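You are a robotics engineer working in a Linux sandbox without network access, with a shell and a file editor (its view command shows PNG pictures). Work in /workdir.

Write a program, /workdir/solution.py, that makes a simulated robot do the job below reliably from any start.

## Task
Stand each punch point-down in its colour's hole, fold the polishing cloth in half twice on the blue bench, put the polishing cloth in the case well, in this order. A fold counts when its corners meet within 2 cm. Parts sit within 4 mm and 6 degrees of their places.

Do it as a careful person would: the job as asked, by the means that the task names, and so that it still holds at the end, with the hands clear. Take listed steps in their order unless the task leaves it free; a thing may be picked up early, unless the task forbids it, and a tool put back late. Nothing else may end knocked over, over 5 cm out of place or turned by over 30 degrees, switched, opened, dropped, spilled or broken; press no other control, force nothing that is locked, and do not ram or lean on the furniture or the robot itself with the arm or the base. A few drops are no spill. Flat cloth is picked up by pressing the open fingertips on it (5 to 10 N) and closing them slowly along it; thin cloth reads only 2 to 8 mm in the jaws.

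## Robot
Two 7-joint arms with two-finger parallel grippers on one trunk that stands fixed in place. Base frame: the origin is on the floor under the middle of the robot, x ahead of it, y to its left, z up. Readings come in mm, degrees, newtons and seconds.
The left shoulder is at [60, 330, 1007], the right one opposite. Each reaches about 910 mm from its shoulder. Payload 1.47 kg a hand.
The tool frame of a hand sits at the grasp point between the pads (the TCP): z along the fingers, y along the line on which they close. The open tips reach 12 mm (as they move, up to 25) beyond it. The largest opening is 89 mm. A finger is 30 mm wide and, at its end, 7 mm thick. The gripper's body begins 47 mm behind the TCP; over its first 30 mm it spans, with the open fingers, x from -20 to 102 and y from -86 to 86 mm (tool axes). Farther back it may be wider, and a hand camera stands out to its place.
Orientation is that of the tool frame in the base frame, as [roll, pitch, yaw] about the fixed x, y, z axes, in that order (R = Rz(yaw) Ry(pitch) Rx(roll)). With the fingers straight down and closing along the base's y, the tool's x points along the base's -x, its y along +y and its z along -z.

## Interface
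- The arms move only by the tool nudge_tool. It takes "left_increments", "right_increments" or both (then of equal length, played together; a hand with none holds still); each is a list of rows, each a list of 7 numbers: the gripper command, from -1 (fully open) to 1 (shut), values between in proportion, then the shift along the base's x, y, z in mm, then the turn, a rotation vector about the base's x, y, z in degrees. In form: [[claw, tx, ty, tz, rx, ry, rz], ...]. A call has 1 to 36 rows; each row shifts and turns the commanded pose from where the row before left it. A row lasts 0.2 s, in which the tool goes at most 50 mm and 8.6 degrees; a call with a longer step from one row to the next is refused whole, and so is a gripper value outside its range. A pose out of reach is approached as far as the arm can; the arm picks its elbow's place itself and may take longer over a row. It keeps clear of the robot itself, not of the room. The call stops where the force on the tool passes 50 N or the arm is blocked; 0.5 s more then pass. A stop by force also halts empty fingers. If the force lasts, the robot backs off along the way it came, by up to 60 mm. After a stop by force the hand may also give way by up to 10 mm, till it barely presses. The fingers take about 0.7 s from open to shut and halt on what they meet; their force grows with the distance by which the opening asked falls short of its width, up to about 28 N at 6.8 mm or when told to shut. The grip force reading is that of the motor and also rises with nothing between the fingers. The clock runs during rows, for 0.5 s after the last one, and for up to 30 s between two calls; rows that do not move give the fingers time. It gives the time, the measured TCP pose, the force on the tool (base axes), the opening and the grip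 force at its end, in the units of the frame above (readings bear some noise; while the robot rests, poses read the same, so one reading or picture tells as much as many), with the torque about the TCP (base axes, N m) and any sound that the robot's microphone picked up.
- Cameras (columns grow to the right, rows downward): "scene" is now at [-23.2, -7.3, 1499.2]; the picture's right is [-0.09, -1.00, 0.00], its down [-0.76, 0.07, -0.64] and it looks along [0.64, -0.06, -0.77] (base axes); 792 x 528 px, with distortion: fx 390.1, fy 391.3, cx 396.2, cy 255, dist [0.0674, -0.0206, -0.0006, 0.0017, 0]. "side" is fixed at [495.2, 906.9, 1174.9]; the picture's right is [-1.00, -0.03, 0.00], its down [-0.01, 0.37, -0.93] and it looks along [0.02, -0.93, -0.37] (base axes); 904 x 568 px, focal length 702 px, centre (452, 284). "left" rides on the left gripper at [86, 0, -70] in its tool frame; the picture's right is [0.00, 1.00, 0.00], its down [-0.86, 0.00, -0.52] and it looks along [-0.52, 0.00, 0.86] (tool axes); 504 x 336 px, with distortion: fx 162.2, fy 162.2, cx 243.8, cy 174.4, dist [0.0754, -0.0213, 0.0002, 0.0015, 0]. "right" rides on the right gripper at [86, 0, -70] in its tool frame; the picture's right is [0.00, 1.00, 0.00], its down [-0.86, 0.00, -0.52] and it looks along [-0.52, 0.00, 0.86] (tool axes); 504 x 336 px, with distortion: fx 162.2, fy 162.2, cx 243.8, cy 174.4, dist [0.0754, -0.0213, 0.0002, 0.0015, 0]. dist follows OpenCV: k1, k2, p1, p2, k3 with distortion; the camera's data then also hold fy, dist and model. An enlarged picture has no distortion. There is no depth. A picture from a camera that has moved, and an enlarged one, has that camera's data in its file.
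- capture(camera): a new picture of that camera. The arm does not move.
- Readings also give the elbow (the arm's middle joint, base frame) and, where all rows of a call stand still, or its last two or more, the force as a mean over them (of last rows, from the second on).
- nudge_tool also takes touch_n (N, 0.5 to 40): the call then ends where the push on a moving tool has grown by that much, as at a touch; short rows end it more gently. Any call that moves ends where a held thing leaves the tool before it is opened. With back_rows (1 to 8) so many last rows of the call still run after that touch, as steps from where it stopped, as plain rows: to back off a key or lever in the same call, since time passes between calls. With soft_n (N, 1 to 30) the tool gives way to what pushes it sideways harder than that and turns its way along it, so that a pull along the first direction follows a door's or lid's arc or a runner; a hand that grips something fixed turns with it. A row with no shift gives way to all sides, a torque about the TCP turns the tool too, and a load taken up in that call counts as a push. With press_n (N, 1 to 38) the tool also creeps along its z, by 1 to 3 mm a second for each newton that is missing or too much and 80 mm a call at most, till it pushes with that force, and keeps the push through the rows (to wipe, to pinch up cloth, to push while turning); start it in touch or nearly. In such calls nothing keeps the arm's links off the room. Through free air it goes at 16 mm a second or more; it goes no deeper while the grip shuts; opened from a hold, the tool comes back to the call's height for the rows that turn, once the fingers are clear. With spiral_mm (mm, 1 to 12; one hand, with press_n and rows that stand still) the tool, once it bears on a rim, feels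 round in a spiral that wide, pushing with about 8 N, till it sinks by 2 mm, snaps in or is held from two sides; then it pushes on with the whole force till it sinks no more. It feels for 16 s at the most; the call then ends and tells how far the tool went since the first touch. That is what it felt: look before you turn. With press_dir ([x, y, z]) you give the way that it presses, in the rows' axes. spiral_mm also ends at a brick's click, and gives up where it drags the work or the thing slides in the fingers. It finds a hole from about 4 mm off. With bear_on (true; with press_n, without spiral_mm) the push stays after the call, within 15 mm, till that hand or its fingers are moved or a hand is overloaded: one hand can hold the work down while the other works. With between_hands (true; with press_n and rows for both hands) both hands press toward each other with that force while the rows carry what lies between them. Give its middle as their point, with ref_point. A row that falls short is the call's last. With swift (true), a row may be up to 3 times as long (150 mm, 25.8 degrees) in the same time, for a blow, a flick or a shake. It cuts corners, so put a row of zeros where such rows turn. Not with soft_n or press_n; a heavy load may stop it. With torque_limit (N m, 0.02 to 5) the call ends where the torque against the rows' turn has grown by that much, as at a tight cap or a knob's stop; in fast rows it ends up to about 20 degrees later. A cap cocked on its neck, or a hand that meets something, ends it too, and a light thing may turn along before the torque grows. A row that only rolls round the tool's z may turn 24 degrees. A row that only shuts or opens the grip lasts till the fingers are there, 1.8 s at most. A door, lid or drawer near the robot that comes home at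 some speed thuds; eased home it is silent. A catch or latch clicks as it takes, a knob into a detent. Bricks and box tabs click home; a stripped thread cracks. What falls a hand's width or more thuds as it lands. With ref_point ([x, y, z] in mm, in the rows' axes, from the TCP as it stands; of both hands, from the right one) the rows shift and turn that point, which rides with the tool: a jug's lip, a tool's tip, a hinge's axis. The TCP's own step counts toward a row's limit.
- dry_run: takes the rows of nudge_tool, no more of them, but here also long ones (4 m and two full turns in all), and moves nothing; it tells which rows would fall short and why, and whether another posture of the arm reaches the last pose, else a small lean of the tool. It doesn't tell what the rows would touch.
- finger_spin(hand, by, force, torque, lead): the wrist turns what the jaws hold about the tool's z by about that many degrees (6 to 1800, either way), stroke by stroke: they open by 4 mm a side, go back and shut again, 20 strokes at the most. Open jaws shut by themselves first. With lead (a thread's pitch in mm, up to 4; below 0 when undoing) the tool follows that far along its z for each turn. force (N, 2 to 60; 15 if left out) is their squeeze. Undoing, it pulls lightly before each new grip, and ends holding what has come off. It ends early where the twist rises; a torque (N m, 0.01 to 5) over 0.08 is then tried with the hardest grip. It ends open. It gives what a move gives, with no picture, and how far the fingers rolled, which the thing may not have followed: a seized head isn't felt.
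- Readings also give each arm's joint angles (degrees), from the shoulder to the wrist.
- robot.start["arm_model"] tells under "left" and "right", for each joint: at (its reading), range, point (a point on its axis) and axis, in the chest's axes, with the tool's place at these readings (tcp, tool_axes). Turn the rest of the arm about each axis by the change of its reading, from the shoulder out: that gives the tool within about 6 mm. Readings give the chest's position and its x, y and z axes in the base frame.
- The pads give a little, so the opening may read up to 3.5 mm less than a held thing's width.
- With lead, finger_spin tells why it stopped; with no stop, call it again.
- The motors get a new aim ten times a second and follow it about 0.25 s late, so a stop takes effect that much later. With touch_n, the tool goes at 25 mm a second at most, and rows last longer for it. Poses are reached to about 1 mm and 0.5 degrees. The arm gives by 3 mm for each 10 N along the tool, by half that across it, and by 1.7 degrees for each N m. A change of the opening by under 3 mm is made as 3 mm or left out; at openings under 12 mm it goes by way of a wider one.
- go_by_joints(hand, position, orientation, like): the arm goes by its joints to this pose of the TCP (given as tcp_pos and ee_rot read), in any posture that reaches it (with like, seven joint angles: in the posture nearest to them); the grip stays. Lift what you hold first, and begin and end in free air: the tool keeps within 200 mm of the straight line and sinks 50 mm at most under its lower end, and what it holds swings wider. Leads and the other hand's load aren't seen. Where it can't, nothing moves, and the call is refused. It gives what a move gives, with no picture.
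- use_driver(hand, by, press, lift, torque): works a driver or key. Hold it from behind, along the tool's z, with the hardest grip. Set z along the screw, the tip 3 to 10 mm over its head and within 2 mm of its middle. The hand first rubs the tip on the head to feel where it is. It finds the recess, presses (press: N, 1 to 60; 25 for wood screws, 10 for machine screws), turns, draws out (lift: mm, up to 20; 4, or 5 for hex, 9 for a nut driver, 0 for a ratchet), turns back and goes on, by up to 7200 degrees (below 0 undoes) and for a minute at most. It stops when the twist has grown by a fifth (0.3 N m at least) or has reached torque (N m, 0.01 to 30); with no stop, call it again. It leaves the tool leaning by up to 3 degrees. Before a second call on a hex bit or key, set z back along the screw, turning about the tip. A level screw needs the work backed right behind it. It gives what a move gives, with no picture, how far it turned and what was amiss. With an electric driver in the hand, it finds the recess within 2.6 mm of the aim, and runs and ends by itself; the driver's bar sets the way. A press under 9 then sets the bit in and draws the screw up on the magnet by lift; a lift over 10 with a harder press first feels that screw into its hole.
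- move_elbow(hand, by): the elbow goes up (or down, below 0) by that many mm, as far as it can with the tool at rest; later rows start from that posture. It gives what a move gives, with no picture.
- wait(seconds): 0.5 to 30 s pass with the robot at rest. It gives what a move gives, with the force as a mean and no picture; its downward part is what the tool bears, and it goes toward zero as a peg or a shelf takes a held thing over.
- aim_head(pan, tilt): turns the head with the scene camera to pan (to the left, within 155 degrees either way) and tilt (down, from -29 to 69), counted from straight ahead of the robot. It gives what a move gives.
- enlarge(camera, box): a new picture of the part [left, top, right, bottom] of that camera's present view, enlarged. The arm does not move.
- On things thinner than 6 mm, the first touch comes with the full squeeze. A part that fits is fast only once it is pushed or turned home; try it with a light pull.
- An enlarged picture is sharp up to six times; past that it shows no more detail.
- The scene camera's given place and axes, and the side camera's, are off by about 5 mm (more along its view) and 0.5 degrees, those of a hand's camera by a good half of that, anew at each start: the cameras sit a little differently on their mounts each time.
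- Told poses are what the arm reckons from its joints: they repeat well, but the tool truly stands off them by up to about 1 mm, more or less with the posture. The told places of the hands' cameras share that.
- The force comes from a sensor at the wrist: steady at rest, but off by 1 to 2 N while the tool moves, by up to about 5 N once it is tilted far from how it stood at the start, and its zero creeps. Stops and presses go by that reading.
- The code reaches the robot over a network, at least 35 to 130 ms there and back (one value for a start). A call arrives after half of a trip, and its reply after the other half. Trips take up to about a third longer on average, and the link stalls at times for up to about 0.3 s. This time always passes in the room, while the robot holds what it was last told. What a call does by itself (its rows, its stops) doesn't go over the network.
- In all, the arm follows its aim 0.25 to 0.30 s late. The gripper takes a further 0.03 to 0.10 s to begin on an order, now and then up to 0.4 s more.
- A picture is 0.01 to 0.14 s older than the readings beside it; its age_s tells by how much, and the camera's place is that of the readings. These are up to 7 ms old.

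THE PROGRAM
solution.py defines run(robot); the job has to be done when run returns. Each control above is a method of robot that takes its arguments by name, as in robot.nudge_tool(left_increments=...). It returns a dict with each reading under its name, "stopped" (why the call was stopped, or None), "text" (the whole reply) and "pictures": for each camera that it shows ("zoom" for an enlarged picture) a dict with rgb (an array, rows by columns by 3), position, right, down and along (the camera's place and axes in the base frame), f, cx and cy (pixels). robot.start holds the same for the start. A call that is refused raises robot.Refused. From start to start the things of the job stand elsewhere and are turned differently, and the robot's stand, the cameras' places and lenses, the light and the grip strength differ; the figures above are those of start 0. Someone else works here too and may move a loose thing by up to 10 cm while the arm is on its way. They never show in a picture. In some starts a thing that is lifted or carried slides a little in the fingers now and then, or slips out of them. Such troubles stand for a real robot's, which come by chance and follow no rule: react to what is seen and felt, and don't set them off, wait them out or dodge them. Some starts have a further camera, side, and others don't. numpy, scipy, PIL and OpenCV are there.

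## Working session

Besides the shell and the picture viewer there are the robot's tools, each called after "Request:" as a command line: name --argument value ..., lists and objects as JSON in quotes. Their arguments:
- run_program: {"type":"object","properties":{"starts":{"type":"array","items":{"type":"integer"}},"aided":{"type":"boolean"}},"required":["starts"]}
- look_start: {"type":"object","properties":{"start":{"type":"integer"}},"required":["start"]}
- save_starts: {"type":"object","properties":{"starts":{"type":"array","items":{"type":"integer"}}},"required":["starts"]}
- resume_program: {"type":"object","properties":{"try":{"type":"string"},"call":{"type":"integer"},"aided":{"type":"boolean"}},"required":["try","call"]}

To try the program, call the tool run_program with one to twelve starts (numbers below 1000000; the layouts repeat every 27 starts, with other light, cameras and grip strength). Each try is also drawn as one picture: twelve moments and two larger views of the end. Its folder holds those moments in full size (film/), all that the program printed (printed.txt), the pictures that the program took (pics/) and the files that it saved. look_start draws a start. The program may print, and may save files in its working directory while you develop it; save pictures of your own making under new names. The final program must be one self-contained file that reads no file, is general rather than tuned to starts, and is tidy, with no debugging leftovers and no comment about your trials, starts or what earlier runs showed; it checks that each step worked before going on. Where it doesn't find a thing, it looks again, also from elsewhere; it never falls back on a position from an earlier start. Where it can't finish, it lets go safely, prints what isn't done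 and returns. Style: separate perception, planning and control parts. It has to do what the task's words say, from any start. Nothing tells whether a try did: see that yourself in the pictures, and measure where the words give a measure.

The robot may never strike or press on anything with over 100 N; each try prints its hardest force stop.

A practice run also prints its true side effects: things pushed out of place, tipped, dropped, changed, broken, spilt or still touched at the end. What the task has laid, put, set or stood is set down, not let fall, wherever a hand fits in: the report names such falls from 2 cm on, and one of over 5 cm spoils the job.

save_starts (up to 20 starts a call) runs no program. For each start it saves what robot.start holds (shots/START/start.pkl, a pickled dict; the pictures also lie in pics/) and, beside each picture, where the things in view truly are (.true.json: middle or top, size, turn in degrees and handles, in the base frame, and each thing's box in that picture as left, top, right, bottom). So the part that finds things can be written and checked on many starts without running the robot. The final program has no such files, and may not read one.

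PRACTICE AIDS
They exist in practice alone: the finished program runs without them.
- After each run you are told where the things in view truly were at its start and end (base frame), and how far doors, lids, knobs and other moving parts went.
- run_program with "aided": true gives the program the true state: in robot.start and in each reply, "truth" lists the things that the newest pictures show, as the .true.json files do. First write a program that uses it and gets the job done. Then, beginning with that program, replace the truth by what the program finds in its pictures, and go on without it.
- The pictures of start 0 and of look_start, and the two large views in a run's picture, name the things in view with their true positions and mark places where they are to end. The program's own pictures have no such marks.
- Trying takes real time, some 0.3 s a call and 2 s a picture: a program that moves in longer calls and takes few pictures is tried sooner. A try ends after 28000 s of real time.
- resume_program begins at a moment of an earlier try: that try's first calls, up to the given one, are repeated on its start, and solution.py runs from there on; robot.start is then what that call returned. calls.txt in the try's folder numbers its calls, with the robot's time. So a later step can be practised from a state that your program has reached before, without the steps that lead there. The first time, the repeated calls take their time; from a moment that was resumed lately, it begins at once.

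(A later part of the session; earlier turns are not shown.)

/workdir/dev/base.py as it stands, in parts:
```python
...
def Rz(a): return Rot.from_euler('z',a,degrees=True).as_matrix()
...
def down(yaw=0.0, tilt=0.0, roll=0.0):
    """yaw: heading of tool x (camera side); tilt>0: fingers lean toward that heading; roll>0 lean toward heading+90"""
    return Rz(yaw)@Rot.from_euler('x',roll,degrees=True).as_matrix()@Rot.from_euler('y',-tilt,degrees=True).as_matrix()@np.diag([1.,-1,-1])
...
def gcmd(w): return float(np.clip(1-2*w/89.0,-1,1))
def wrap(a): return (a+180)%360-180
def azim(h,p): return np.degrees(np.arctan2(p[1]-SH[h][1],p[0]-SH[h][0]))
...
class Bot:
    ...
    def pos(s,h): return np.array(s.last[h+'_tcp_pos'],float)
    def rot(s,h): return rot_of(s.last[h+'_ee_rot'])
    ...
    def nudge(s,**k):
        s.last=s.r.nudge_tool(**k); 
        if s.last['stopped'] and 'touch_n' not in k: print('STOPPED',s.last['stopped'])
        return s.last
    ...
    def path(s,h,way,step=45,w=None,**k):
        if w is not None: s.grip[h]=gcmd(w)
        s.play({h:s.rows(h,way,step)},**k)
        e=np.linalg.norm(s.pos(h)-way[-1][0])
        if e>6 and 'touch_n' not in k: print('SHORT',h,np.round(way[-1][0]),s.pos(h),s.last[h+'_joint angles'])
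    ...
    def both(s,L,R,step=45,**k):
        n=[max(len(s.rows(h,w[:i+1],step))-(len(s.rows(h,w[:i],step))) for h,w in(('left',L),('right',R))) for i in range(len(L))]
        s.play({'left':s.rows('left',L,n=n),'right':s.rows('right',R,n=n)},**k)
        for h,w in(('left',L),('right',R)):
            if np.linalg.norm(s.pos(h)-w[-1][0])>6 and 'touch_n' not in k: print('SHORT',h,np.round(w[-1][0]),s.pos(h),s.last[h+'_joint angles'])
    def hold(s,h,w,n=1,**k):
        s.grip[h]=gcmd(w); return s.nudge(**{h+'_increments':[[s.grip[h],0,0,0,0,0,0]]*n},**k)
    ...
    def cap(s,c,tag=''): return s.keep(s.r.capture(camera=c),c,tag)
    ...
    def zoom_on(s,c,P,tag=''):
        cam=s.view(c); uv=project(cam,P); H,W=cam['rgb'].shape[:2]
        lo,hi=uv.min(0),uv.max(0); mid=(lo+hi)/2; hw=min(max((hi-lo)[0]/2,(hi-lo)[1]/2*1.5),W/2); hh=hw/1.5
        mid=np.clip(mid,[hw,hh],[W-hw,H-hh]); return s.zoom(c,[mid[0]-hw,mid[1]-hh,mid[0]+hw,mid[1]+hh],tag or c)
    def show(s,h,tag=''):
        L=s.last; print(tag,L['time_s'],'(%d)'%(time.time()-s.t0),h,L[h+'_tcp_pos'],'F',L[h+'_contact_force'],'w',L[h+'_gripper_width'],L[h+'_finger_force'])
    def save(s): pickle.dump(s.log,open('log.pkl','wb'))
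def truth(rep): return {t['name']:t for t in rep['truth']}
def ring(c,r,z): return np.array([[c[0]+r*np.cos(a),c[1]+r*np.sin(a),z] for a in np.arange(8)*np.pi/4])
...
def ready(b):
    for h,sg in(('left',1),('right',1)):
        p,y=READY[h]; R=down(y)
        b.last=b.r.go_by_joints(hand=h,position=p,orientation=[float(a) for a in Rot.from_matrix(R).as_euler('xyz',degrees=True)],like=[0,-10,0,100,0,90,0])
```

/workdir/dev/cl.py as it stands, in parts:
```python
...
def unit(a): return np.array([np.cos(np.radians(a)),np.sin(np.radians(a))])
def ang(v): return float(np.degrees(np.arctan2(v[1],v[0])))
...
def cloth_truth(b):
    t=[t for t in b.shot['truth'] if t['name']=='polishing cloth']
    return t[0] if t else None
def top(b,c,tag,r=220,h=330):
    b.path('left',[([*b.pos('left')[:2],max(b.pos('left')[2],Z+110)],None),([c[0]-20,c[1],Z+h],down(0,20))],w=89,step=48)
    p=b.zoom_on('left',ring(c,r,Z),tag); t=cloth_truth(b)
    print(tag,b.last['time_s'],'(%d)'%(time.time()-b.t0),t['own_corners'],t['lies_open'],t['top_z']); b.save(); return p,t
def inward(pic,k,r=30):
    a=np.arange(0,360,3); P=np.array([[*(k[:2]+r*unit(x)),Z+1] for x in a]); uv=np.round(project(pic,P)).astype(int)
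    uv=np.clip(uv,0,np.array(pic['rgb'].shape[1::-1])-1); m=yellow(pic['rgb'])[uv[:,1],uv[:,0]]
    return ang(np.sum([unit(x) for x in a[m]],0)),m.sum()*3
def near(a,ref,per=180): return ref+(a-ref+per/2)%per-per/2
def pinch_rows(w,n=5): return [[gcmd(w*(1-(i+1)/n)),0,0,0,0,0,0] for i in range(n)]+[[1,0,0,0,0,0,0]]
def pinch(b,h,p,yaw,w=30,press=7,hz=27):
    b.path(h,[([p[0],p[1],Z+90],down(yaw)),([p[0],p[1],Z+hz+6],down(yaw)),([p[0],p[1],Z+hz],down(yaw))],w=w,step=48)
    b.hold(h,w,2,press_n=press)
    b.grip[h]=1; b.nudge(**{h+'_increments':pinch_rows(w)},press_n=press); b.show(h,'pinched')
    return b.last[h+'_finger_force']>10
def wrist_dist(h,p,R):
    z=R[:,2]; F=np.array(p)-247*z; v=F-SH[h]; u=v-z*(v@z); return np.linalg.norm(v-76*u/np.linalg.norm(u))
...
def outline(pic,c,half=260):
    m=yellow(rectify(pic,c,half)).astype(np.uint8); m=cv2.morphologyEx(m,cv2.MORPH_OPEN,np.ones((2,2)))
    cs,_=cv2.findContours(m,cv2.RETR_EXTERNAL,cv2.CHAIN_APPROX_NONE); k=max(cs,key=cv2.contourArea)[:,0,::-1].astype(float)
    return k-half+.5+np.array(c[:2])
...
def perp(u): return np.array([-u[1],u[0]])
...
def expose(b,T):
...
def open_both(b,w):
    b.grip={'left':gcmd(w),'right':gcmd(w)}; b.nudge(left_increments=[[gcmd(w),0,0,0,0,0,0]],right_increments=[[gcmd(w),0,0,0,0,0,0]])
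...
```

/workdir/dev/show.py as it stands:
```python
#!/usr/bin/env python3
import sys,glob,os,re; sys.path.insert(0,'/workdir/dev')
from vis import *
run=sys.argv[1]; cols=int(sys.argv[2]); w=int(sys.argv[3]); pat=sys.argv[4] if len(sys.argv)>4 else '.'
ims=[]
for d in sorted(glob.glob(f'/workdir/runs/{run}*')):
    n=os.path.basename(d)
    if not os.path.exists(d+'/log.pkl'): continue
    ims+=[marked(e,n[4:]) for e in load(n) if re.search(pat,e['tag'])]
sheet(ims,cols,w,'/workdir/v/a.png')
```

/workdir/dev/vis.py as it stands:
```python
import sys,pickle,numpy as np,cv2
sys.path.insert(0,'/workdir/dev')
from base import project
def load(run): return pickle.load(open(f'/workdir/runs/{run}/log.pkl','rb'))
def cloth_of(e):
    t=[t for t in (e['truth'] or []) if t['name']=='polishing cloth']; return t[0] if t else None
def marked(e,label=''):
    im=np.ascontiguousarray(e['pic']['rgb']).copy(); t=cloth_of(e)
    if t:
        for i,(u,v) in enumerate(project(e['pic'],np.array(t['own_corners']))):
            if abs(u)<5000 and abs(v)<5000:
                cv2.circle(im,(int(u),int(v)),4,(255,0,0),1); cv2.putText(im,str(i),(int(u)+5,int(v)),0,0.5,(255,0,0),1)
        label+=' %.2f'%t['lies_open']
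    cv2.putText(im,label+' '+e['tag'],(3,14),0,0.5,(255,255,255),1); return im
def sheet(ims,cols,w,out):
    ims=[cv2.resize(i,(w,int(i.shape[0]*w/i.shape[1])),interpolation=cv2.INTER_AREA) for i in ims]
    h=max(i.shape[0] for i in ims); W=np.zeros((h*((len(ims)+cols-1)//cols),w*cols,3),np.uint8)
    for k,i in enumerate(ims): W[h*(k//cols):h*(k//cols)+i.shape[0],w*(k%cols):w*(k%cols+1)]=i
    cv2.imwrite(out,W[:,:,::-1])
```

View /workdir/start0/pics/000_scene.png

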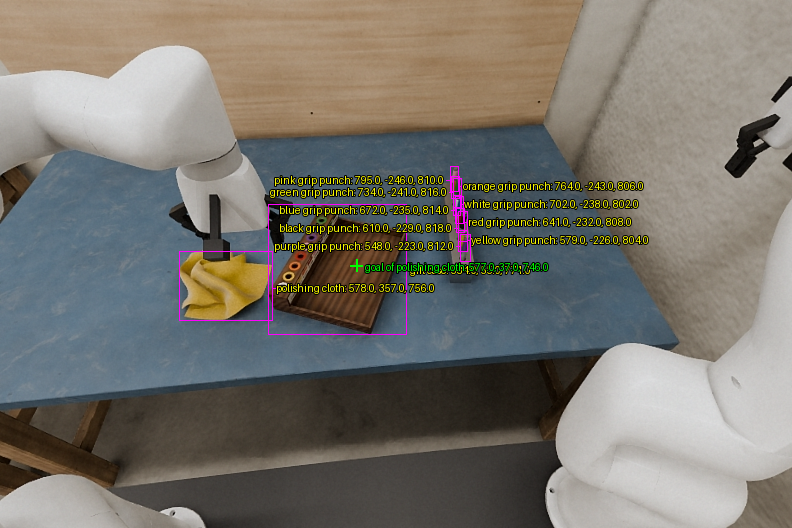

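```bash
cd /workdir; python3 dev/show.py 006_start[027] 4 500 'rack0|rack1|all|case'; ls runs/010_start7; cat shots/0/pics/*scene.true.json | head -c 3500
```

```text
calls.txt
film
film.png
log.pkl
pics
printed.txt
solution.py
{"time_s": 0.0, "things": [{"name": "gift case", "centre": [584.0, 55.0, 771.0], "size": [296.0, 232.0, 62.0], "yaw": -21.0, "tilt": 0, "foot_top_z": [740.0, 802.0], "box": [268, 204, 406, 334]}, {"name": "white grip punch", "centre": [702.0, -238.0, 802.0], "size": [12.0, 12.0, 112.0], "yaw": -95.0, "tilt": 0, "foot_top_z": [746.0, 858.0], "box": [453, 195, 460, 215]}, {"name": "yellow grip punch", "centre": [579.0, -226.0, 804.0], "size": [12.0, 12.0, 116.0], "yaw": -95.0, "tilt": 0, "foot_top_z": [746.0, 862.0], "box": [458, 230, 467, 251]}, {"name": "orange grip punch", "centre": [764.0, -243.0, 806.0], "size": [12.0, 12.0, 120.0], "yaw": -95.0, "tilt": 0, "foot_top_z": [746.0, 866.0], "box": [451, 176, 459, 198]}, {"name": "red grip punch", "centre": [641.0, -232.0, 808.0], "size": [12.0, 12.0, 124.0], "yaw": -95.0, "tilt": 0, "foot_top_z": [746.0, 870.0], "box": [456, 208, 464, 232]}, {"name": "pink grip punch", "centre": [795.0, -246.0, 810.0], "size": [12.0, 12.0, 128.0], "yaw": -95.0, "tilt": 0, "foot_top_z": [746.0, 874.0], "box": [450, 166, 458, 191]}, {"name": "purple grip punch", "centre": [548.0, -223.0, 812.0], "size": [12.0, 12.0, 132.0], "yaw": -95.0, "tilt": 0, "foot_top_z": [746.0, 878.0], "box": [460, 234, 470, 261]}, {"name": "blue grip punch", "centre": [672.0, -235.0, 814.0], "size": [12.0, 12.0, 136.0], "yaw": -95.0, "tilt": 0, "foot_top_z": [746.0, 882.0], "box": [455, 196, 463, 223]}, {"name": "green grip punch", "centre": [734.0, -241.0, 816.0], "size": [12.0, 12.0, 140.0], "yaw": -95.0, "tilt": 0, "foot_top_z": [746.0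, 886.0], "box": [453, 178, 461, 207]}, {"name": "black grip punch", "centre": [610.0, -229.0, 818.0], "size": [12.0, 12.0, 144.0], "yaw": -95.0, "tilt": 0, "foot_top_z": [746.0, 890.0], "box": [458, 211, 467, 241]}, {"name": "polishing cloth", "centre": [578.0, 357.0, 756.0], "corners": [[485.0, 275.0, 765.0], [620.0, 237.0, 741.0], [656.0, 439.0, 749.0], [488.0, 411.0, 741.0]], "top_z": 791.0, "own_corners": [[617.0, 404.0, 741.0], [651.0, 302.0, 760.0], [620.0, 237.0, 741.0], [488.0, 411.0, 741.0]], "lies_open": 0.36, "box": [179, 251, 272, 320]}, {"name": "blue bench", "top": [755.0, 150.0, 740.0], "size": [1560.0, 810.0], "yaw": -90.0}, {"name": "case well", "top": [577.0, 37.0, 746.0], "size": [282.0, 180.0], "yaw": -21.0}]}
```

View /workdir/v/a.png

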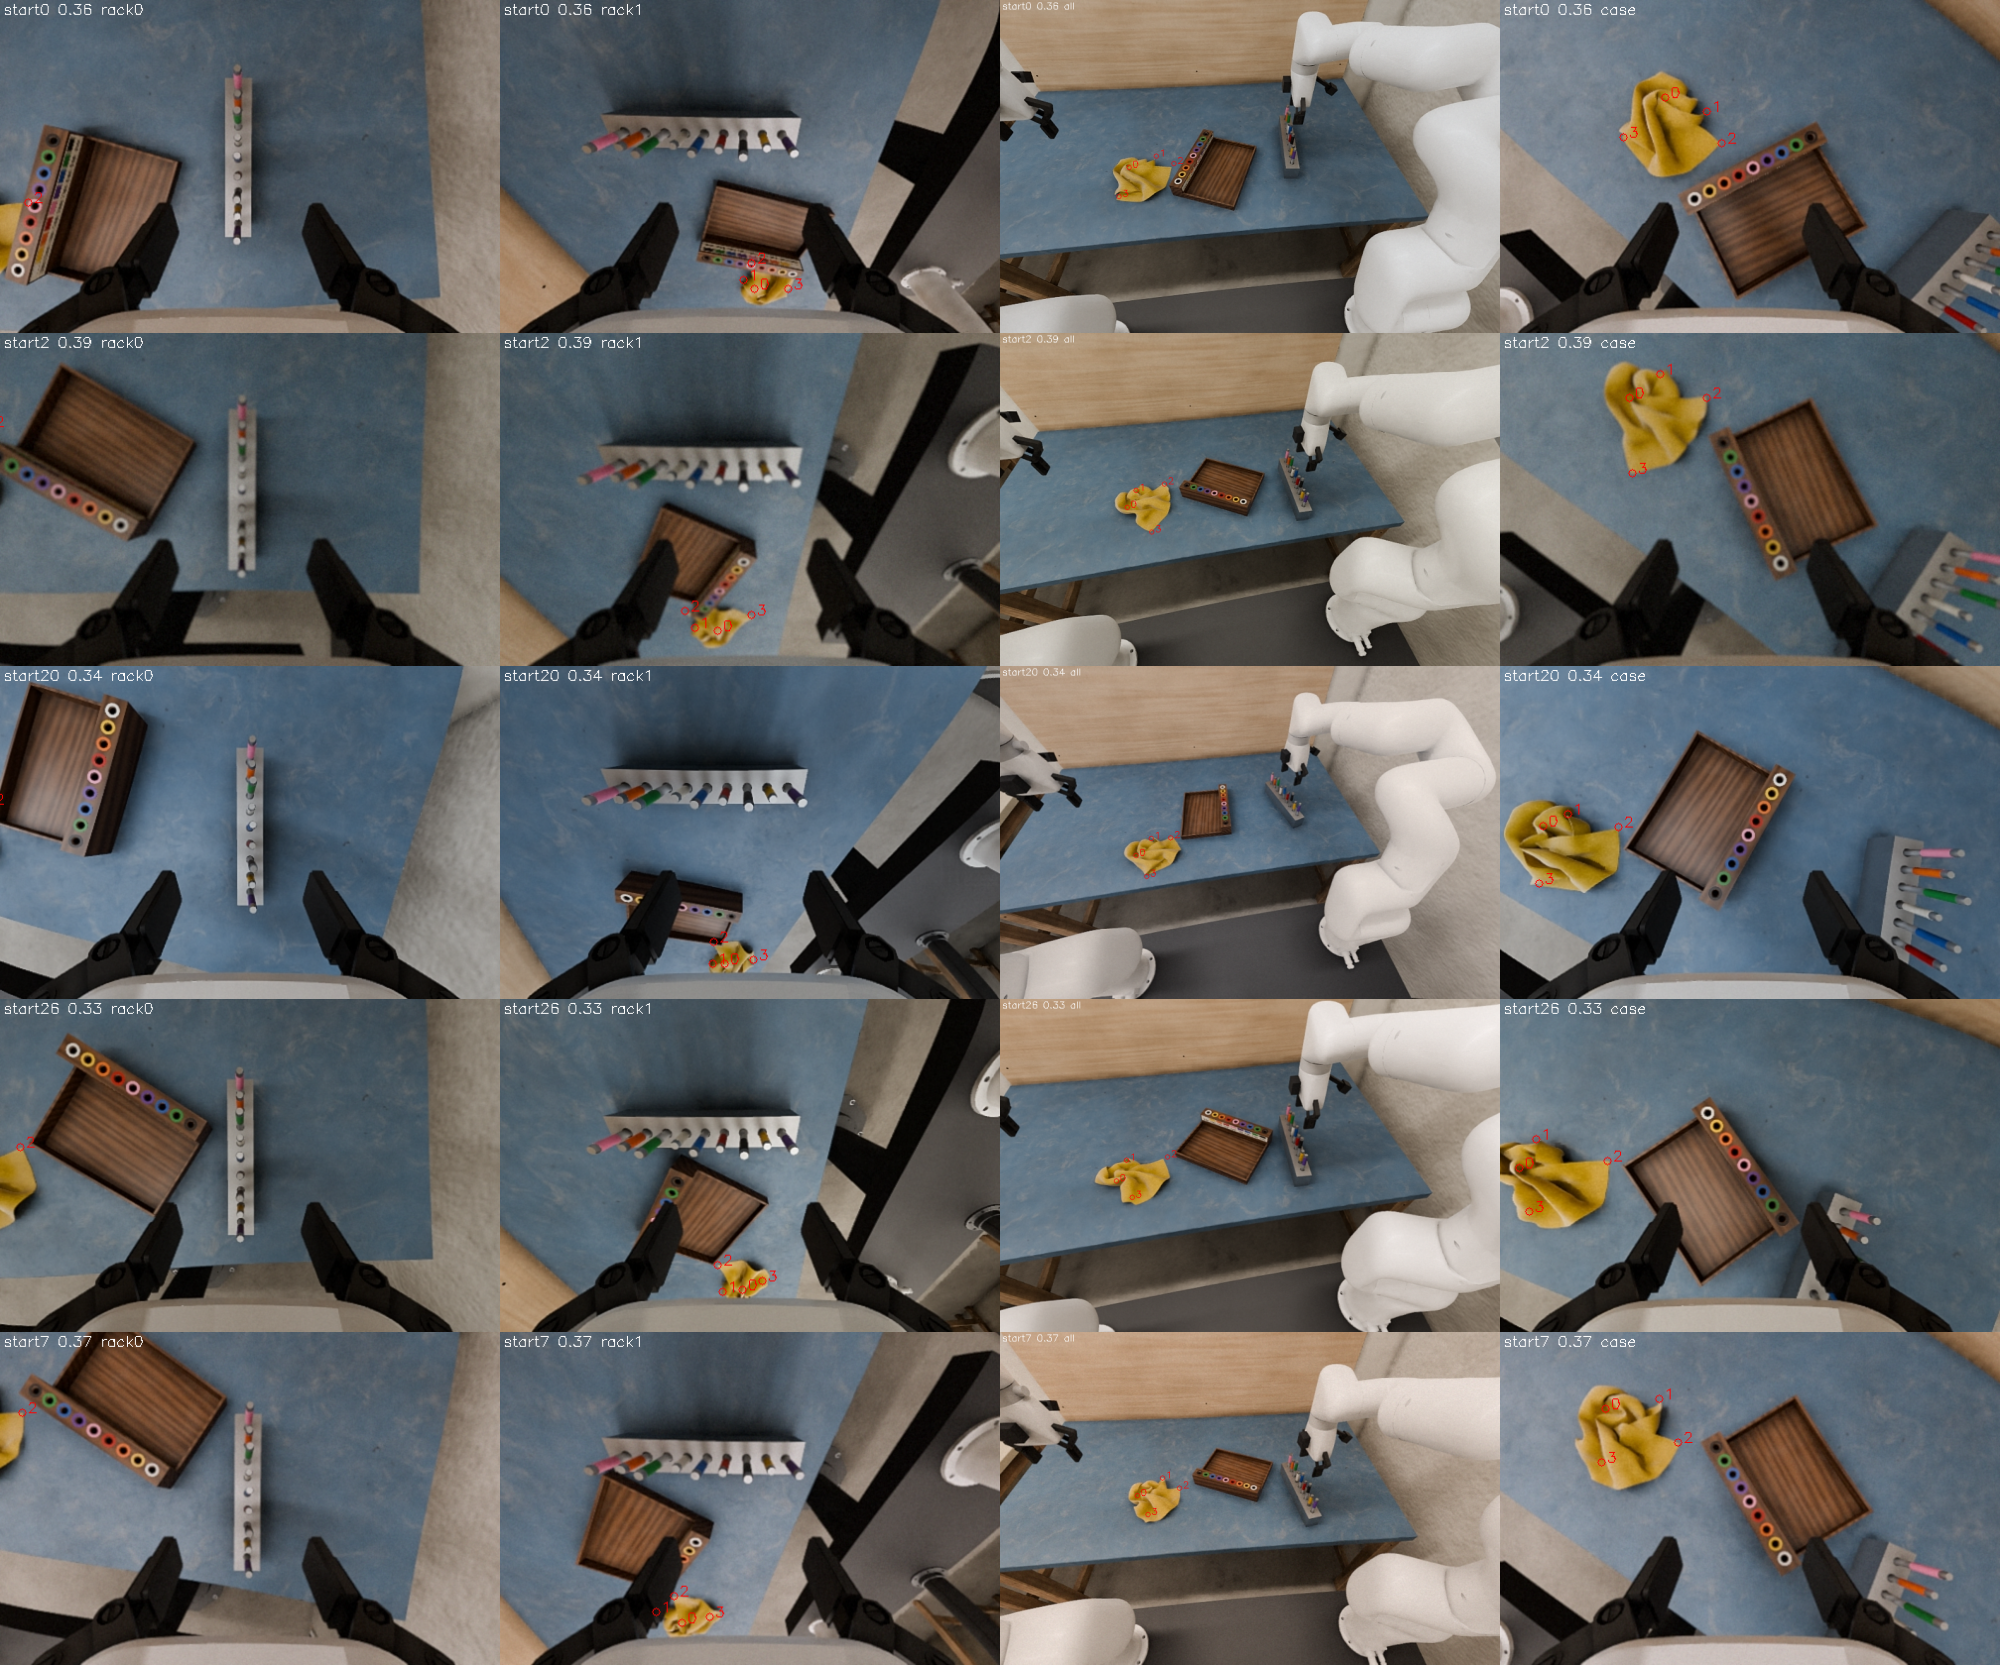

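```bash
cd /workdir; cat runs/006_start0/solution.py | tail -30; python3 - <<'E'
import json,glob
for s in range(27):
    T={t['name']:t for t in json.load(open(glob.glob(f'shots/{s}/pics/*scene.true.json')[0]))['things']}
    c=T.get('gift case'); b=T['blue bench']; cl=T.get('polishing cloth')
    P=[t['centre'] for n,t in T.items() if 'punch' in n]
    pu=T.get('purple grip punch',{}).get('centre'); pk=T.get('pink grip punch',{}).get('centre')
    print(s,'xe',b['top'][0]-405,'by',b['top'][1],'case',c and c['centre'][:2],c and c['yaw'],'cloth',cl and cl['centre'][:2],'purple',pu and pu[:2],'pink',pk and pk[:2],len(P),[n for n in T if 'punch' not in n and n not in('gift case','blue bench','polishing cloth','case well')])
E
```

```text
        return cam
    def zoom_on(s,c,P,tag=''):
        cam=s.view(c); uv=project(cam,P); H,W=cam['rgb'].shape[:2]
        lo,hi=uv.min(0),uv.max(0); mid=(lo+hi)/2; hw=min(max((hi-lo)[0]/2,(hi-lo)[1]/2*1.5),W/2); hh=hw/1.5
        mid=np.clip(mid,[hw,hh],[W-hw,H-hh]); return s.zoom(c,[mid[0]-hw,mid[1]-hh,mid[0]+hw,mid[1]+hh],tag or c)
    def show(s,h,tag=''):
        L=s.last; print(tag,L['time_s'],'(%d)'%(time.time()-s.t0),h,L[h+'_tcp_pos'],'F',L[h+'_contact_force'],'w',L[h+'_gripper_width'],L[h+'_finger_force'])
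    def save(s): pickle.dump(s.log,open('log.pkl','wb'))
def truth(rep): return {t['name']:t for t in rep['truth']}
def ring(c,r,z): return np.array([[c[0]+r*np.cos(a),c[1]+r*np.sin(a),z] for a in np.arange(8)*np.pi/4])
READY={'left':([450,450,1100],0),'right':([450,-400,1100],0)}
def ready(b):
    for h,sg in(('left',1),('right',1)):
        p,y=READY[h]; R=down(y)
        b.last=b.r.go_by_joints(hand=h,position=p,orientation=[float(a) for a in Rot.from_matrix(R).as_euler('xyz',degrees=True)],like=[0,-10,0,100,0,90,0])
def run(robot):
    b=Bot(robot); T=truth(robot.start)
    ready(b); print(b.last['time_s'],b.last['left_joint angles'],b.last['right_joint angles'],time.time()-b.t0)
    cl=np.array(T['polishing cloth']['centre']); case=np.array(T['gift case']['centre']); rack=np.array(T['blue grip punch']['centre'])
    ry=T['blue grip punch']['yaw']+90; cy=T['gift case']['yaw']
    row=case+Rz(cy)@[0,92,31]
    b.both([([cl[0]-20,cl[1],1040],down(0,20))],[([rack[0]-60,rack[1],1010],down(ry,30))])
    b.zoom_on('left',ring(cl,150,741),'cloth_top'); b.zoom_on('scene',ring(cl,150,741),'cloth_scene')
    b.cap('right','rack0')
    b.both([([450,450,1100],down(0))],[([rack[0]-60,rack[1]+10,990],down(wrap(ry-90),0))])
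    b.cap('right','rack1'); b.cap('scene','all')
    b.go('right',[row[0]-60,row[1]-20,1000],down(azim('right',row),35))
    b.cap('right','case')
    print(b.last['time_s'],b.last['right_joint angles'],time.time()-b.t0)
    b.save()
0 xe 350.0 by 150.0 case [584.0, 55.0] -21.0 cloth [578.0, 357.0] purple [548.0, -223.0] pink [795.0, -246.0] 9 []
1 xe 350.0 by 50.0 case [700.0, -64.0] -178.0 cloth [505.0, 218.0] purple [380.0, -358.0] pink [626.0, -385.0] 9 ['tempering block']
2 xe 350.0 by 100.0 case [633.0, -26.0] 60.0 cloth [595.0, 313.0] purple [429.0, -311.0] pink [677.0, -312.0] 9 []
3 xe 400.0 by 50.0 case [640.0, -72.0] 76.0 cloth [538.0, 262.0] purple [453.0, -375.0] pink [697.0, -334.0] 9 []
4 xe 350.0 by 100.0 case [707.0, -45.0] 172.0 cloth [552.0, 258.0] purple [455.0, -323.0] pink [703.0, -322.0] 9 []
5 xe 400.0 by 100.0 case [673.0, -53.0] -103.0 cloth [555.0, 295.0] purple [448.0, -298.0] pink [690.0, -354.0] 9 []
6 xe 350.0 by 200.0 case [690.0, 84.0] 170.0 cloth [549.0, 434.0] purple [536.0, -181.0] pink [774.0, -251.0] 9 []
7 xe 350.0 by 150.0 case [696.0, 9.0] 66.0 cloth [580.0, 359.0] purple [425.0, -273.0] pink [670.0, -231.0] 9 ['tempering block']
8 xe 450.0 by 50.0 case [686.0, -80.0] 92.0 cloth [677.0, 242.0] purple [585.0, -406.0] pink [829.0, -364.0] 9 ['tempering block']
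9 xe 400.0 by 50.0 case [708.0, -91.0] 104.0 cloth [548.0, 296.0] purple [474.0, -367.0] pink [719.0, -408.0] 9 []
10 xe 350.0 by 0.0 case [736.0, -103.0] 33.0 cloth [514.0, 234.0] purple [539.0, -402.0] pink [775.0, -479.0] 9 []
11 xe 250.0 by 50.0 case [682.0, -45.0] -19.0 cloth [444.0, 318.0] purple [385.0, -350.0] pink [628.0, -300.0] 9 []
12 xe 400.0 by 150.0 case [699.0, 48.0] 85.0 cloth [531.0, 357.0] purple [434.0, -217.0] pink [679.0, -261.0] 9 []
13 xe 350.0 by 100.0 case [618.0, -22.0] -153.0 cloth [495.0, 351.0] purple [479.0, -300.0] pink [718.0, -364.0] 9 []
14 xe 300.0 by 50.0 case [624.0, -90.0] -47.0 cloth [402.0, 262.0] purple [485.0, -358.0] pink [715.0, -451.0] 9 ['tempering block']
15 xe 350.0 by 150.0 case [594.0, 2.0] 172.0 cloth [478.0, 325.0] purple [467.0, -323.0] pink [703.0, -248.0] 9 []
16 xe 400.0 by 50.0 case [697.0, -49.0] -169.0 cloth [531.0, 209.0] purple [517.0, -372.0] pink [764.0, -366.0] 9 []
17 xe 350.0 by 50.0 case [741.0, -128.0] 45.0 cloth [546.0, 232.0] purple [464.0, -385.0] pink [712.0, -393.0] 9 ['tempering block']
18 xe 350.0 by 150.0 case [661.0, 57.0] 162.0 cloth [565.0, 397.0] purple [483.0, -145.0] pink [729.0, -173.0] 9 []
19 xe 300.0 by 150.0 case [571.0, 83.0] 8.0 cloth [519.0, 358.0] purple [354.0, -240.0] pink [600.0, -210.0] 9 ['tempering block']
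20 xe 350.0 by 150.0 case [682.0, 99.0] 179.0 cloth [476.0, 340.0] purple [551.0, -331.0] pink [789.0, -262.0] 9 []
21 xe 350.0 by 150.0 case [616.0, -22.0] 134.0 cloth [542.0, 345.0] purple [481.0, -304.0] pink [729.0, -285.0] 9 []
22 xe 350.0 by 100.0 case [612.0, -59.0] 169.0 cloth [512.0, 340.0] purple [487.0, -364.0] pink [723.0, -289.0] 9 []
23 xe 350.0 by 50.0 case [660.0, -62.0] 48.0 cloth [550.0, 266.0] purple [515.0, -446.0] pink [741.0, -342.0] 9 []
24 xe 350.0 by 50.0 case [610.0, -115.0] -24.0 cloth [484.0, 274.0] purple [496.0, -386.0] pink [743.0, -366.0] 9 []
25 xe 350.0 by 0.0 case [706.0, -107.0] 171.0 cloth [511.0, 237.0] purple [474.0, -406.0] pink [721.0, -397.0] 9 []
26 xe 350.0 by 100.0 case [638.0, -37.0] -125.0 cloth [548.0, 299.0] purple [450.0, -280.0] pink [697.0, -291.0] 9 []
```

```bash
cd /workdir; python3 dev/show.py 010_start[17] 5 400; cat runs/010_start16/printed.txt | cut -c1-200
```

```text
start 9.1 (38) [[541.0, 264.0, 741.0], [602.0, 203.0, 773.0], [623.0, 123.0, 741.0], [427.0, 215.0, 741.0]] 0.37 783.0
pinched 20.3 (152) left [576.3, 269.6, 770.3] F [0.1, -1.0, 6.4] w 7.0 10.1
SHORT left [ 648.  543. 1070.] [ 644.4  541.8 1061.8] [-34.4, 13.8, 14.1, 90.9, 4.0, 56.9, -22.7]
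drag1 28.3 (234) [[701.0, 634.0, 741.0], [788.0, 581.0, 780.0], [689.0, 356.0, 741.0], [545.0, 588.0, 741.0]] 0.62 780.0
corner [689. 356. 741.] inward 111 87
pinched 35.5 (288) left [677.2, 395.2, 767.3] F [-1.2, -0.5, 8.2] w 2.3 22.6
drag2 43.1 (311) [[667.0, 534.0, 741.0], [741.0, 335.0, 743.0], [467.0, 251.0, 745.0], [458.0, 541.0, 741.0]] 0.78 772.0
hem 17.04393393631568 286.59378918601845 66.0 156.0
pinched 54.2 (329) left [709.0, 362.0, 767.1] F [-0.9, -0.8, 7.3] w 2.7 20.2
pinched 68.3 (429) right [475.7, 296.0, 769.1] F [-0.4, -0.4, 7.1] w 2.3 18.6
SHORT left [ 639.  484. 1047.] [ 637.4  483.7 1041. ] [-31.2, 27.2, 23.6, 70.4, -10.7, 84.8, 61.2]
SHORT right [ 562.  270. 1047.] [ 560.9  269.2 1039.9] [34.5, 45.9, 30.1, 55.2, -27.5, 52.6, -8.5]
 71.2 (465) left [637.4, 483.7, 1041.0] F [0.0, 0.0, -0.6] w 2.7 20.2
 71.2 (465) right [560.9, 269.2, 1039.9] F [-0.2, -0.5, 0.4] w 2.3 19.0
 73.3 (487) left [735.5, 455.3, 1028.4] F [-0.1, -0.1, 0.0] w 2.3 20.0
 73.3 (487) right [654.6, 236.9, 1027.8] F [0.0, -0.4, 0.0] w 2.3 18.8
[[783.0, 447.0, 772.0], [757.0, 476.0, 988.0], [674.0, 220.0, 990.0], [669.0, 238.0, 793.0]]
 76.6 (528) left [561.9, 516.5, 861.9] F [-0.2, -0.1, -0.1] w 2.3 19.4
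 76.6 (528) right [481.7, 299.5, 862.4] F [-0.1, -0.2, 0.1] w 2.3 19.0
frame [[259. -66.]
 [255. 104.]
 [-21.  99.]
 [-19. -22.]] [745. 820. 829. 741.]
 79.7 (569) left [670.4, 477.2, 770.7] F [0.4, -0.2, 0.9] w 2.7 20.1
 79.7 (569) right [592.6, 259.6, 772.6] F [-0.7, -0.6, 3.8] w 2.3 18.7
fold1 87.1 (628) [[723.0, 487.0, 742.0], [649.0, 507.0, 743.0], [571.0, 246.0, 742.0], [575.0, 242.0, 741.0]] 0.45 787.0
frame [[259. -47.]
 [252.  29.]
 [-20.  13.]
 [-22.   8.]] [742. 743. 742. 741.]
```

View /workdir/v/a.png

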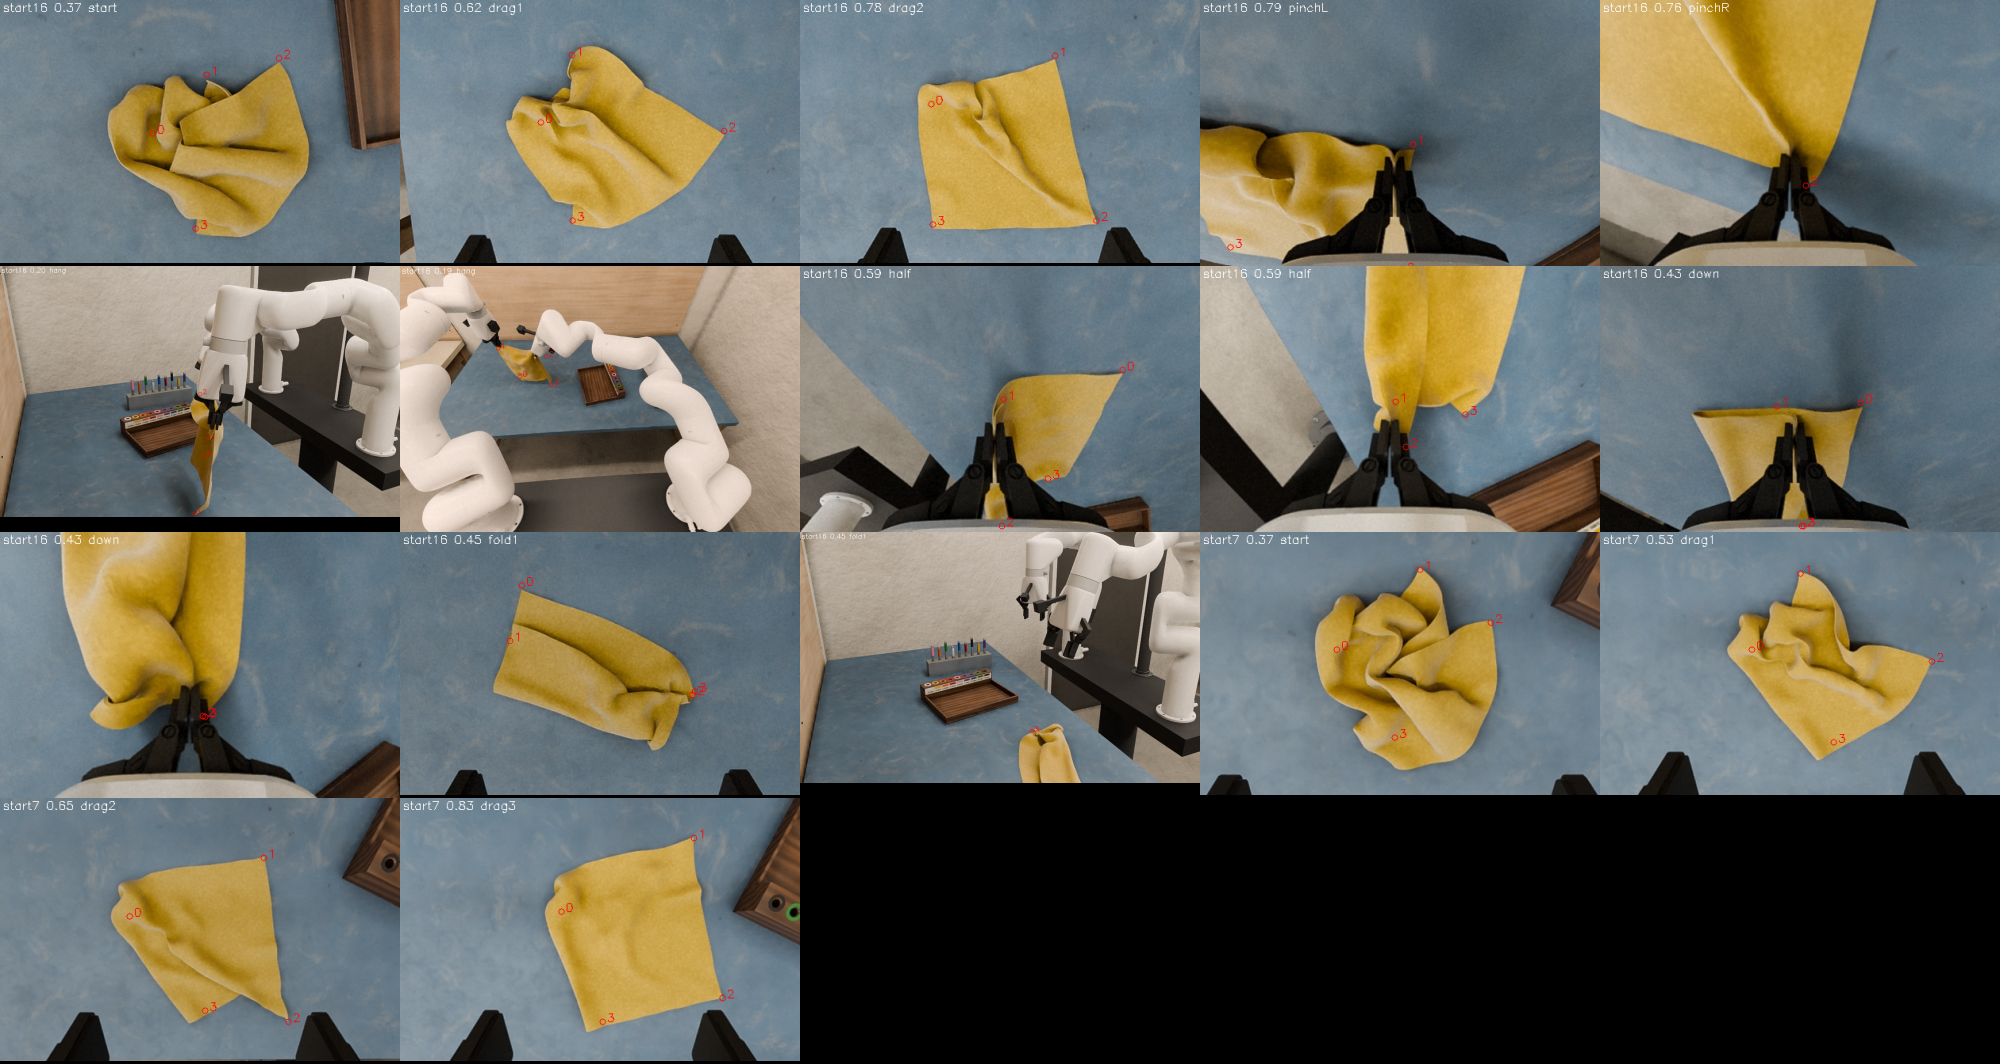

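```bash
cd /workdir; cat > dev/c2.py <<'E'
TIP=25.0
def pose(h,xy,z,yaw,free=False,lim=615):
    """fingertip at xy, z above bench; lean about closing axis (or radially if free) till in reach"""
    t3=np.array([xy[0],xy[1],Z+z]); a=azim(h,xy)
    ax=np.array([np.sin(np.radians(a)),-np.cos(np.radians(a)),0]); sg=1 if abs(wrap(yaw-a))<90 else -1
    for t in range(0,60):
        R=Rot.from_rotvec(ax*t,degrees=True).as_matrix()@down(yaw) if free else down(yaw,sg*t)
        p=t3-TIP*R[:,2]
        if wrist_dist(h,p,R)<lim: break
    return p,R
def tilt_of(R): return np.degrees(np.arccos(-R[2,2]))
def pinch2(b,P,yaws,w=50,press=7,n=7):
    way={h:[] for h in P}
    for h in P:
        t=tilt_of(pose(h,P[h],0,yaws[h])[1]); z0=1+12*np.sin(np.radians(t))
        way[h]=[pose(h,P[h],z,yaws[h]) for z in(70,z0+6,z0)]; b.grip[h]=gcmd(w)
    if len(P)==2: b.both(way['left'],way['right'],step=48)
    else: b.path(h,way[h],step=48)
    rows=[[gcmd(w),0,0,0,0,0,0]]*2+pinch_rows(w,n)
    for h in P: b.grip[h]=1
    b.nudge(**{h+'_increments':rows for h in P},press_n=press)
    for h in P: b.show(h,'pinched tilt %d'%tilt_of(b.rot(h)))
    return all(b.last[h+'_gripper_width']>1 for h in P)
def pair(b,pts,step=40):
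    """pts: (right xy, phi, span, height)"""
    Ls=[pose('left',np.array(p)+unit(f)*s,z,f) for p,f,s,z in pts]; Rs=[pose('right',p,z,f,free=z>120) for p,f,s,z in pts]
    b.both(Ls,Rs,step=step); b.show('left'); b.show('right')
def peek(b,tag,c,r=230):
    b.zoom_on('scene',np.r_[ring(c,r,Z),ring(c,r*.6,Z+250)],tag); t=cloth_truth(b); print(tag,t and t['own_corners'])
def report(t):
    K=np.array(t['own_corners']); print('  d01 %.0f d12 %.0f d23 %.0f d30 %.0f d02 %.0f d13 %.0f'%tuple(np.linalg.norm(K[i]-K[j]) for i,j in((0,1),(1,2),(2,3),(3,0),(0,2),(1,3))))
def away(b,c,tag,r=220):
    l,r_=b.pos('left'),b.pos('right'); b.grip={'left':-1,'right':b.grip['right']} if 0 else b.grip
    b.both([(l+[0,0,70],None),([c[0]-20,c[1],Z+330],down(0,20))],[(r_+[0,-10,90],None),([400,-60,Z+330],down(50))],step=48)
    p=b.zoom_on('left',ring(c,r,Z),tag); t=cloth_truth(b)
    print(tag,b.last['time_s'],'(%d)'%(time.time()-b.t0),t['own_corners'],t['lies_open'],t['top_z']); report(t); b.save(); return p,t
def layout(T):
    c=T['gift case']; xe=T['blue bench']['top'][0]-405
    yc=max((np.array(c['centre'])+Rz(c['yaw'])@[sx*148,sy*116,0])[1] for sx in(-1,1) for sy in(-1,1)); return xe,yc
def spread(b,T,pic,t,iR=2,iL=1):
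    xe,yc=layout(T); K=np.array(t['own_corners']); A,B=K[iR],K[iL]
    aA,_=inward(pic,A); aB,_=inward(pic,B); phi0=ang((B-A)[:2]); print('hem',phi0,np.linalg.norm(B-A),aA,aB)
    pr=A[:2]+unit(aA-45)*23+unit(aA+45)*39; yr=aA-45; pl=B[:2]+unit(aB+45)*23+unit(aB-45)*39; yl=wrap(aB+45-180)
    b.both([pose('left',pl,150,yl)],[pose('right',[400,0],250,yr)],step=48)
    if not pinch2(b,{'left':pl,'right':pr},{'left':yl,'right':yr}): b.save(); return None
    span=238; s0=min(span,np.linalg.norm(pl-pr)); f0=ang(pl-pr); yR=yc+55
    pair(b,[(pr,f0,s0,130),(pr,f0,span,285)]); peek(b,'hang0',(pr+pl)/2)
    pair(b,[([xe+5,yR],90,span,285),([xe+5,yR],90,span,255)]); peek(b,'hang1',[xe+100,yR+120])
    pair(b,[([xe+150,yR],90,span,125),([xe+255,yR],90,span,35),([xe+275,yR],90,span,20)],30); peek(b,'laid',[xe+150,yR+120])
    open_both(b,60)
    return away(b,[xe+170,yR+120],'flat')
def tent(b,T,pic,t,w=50):
    xe,yc=layout(T); K=np.array(t['own_corners'])[:,:2]
    M=[(K[i]+K[(i+1)%4])/2 for i in range(4)]; i=int(np.argmin([m[1] for m in M])); mr,ml=M[i],M[(i+2)%4]; f=ang(ml-mr); u=unit(f); v=-perp(u)
    pr,pl=mr+u*23,ml-u*23; span=np.linalg.norm(pl-pr)
    b.both([pose('left',pl,150,f)],[pose('right',pr-u*40,200,f)],step=48)
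    if not pinch2(b,{'left':pl,'right':pr},{'left':f,'right':f},w): b.save(); return None
    peek(b,'tpinch',(pr+pl)/2)
    pair(b,[(pr,f,span,80),(pr,f,span,155)],30); peek(b,'tent',(pr+pl)/2)
    pair(b,[(pr-v*75,f,span,150),(pr-v*70,f,span,130),(pr+v*10,f,span,55),(pr+v*65,f,span,14),(pr+v*80,f,span,10)],25); peek(b,'tlaid',(pr+pl)/2)
    open_both(b,50)
    return away(b,(pr+pl)/2+v*25,'fold1',190)
def second(b,T,pic,t,w=50,press=8):
    O=outline(pic,t['centre']); (cx,cy),(a,c),th=cv2.minAreaRect(O.astype(np.float32)); print('strip',cx,cy,a,c,th)
    f=near(th if a>c else th+90,90); u=unit(f); K=np.array(t['own_corners'])[:,:2]; m=np.array([cx,cy]); m=m+u*((K.mean(0)-m)@u); yaw=f-90
    if not pinch2(b,{'left':m},{'left':yaw},w,press): b.save(); return None
    peek(b,'spinch',m)
    b.path('left',[pose('left',m,80,yaw),pose('left',m,160,yaw)],step=30); peek(b,'shang',m); b.cap('left','shang')
    b.path('left',[pose('left',m+u*s,z,yaw) for s,z in((-40,150),(-35,130),(45,55),(100,16),(115,12))],step=25); peek(b,'slaid',m); b.cap('left','slaid')
    b.hold('left',50)
    pic,t=top(b,m+u*55,'fold2',140,260); report(t); return pic,t
E
cat > dev/e8.py <<'E'
def run(robot):
    b=Bot(robot); T=truth(robot.start); ready(b)
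    pic,t=expose(b,T)
    r=spread(b,T,pic,t)
    if not r or r[1]['lies_open']<0.85: return
    r=tent(b,T,*r)
    if not r: return
    r=second(b,T,*r)
E
cat dev/base.py dev/cl.py dev/c2.py dev/e8.py > solution.py; python3 -c "import ast;ast.parse(open('solution.py').read())"
```

```text
(no output)
```

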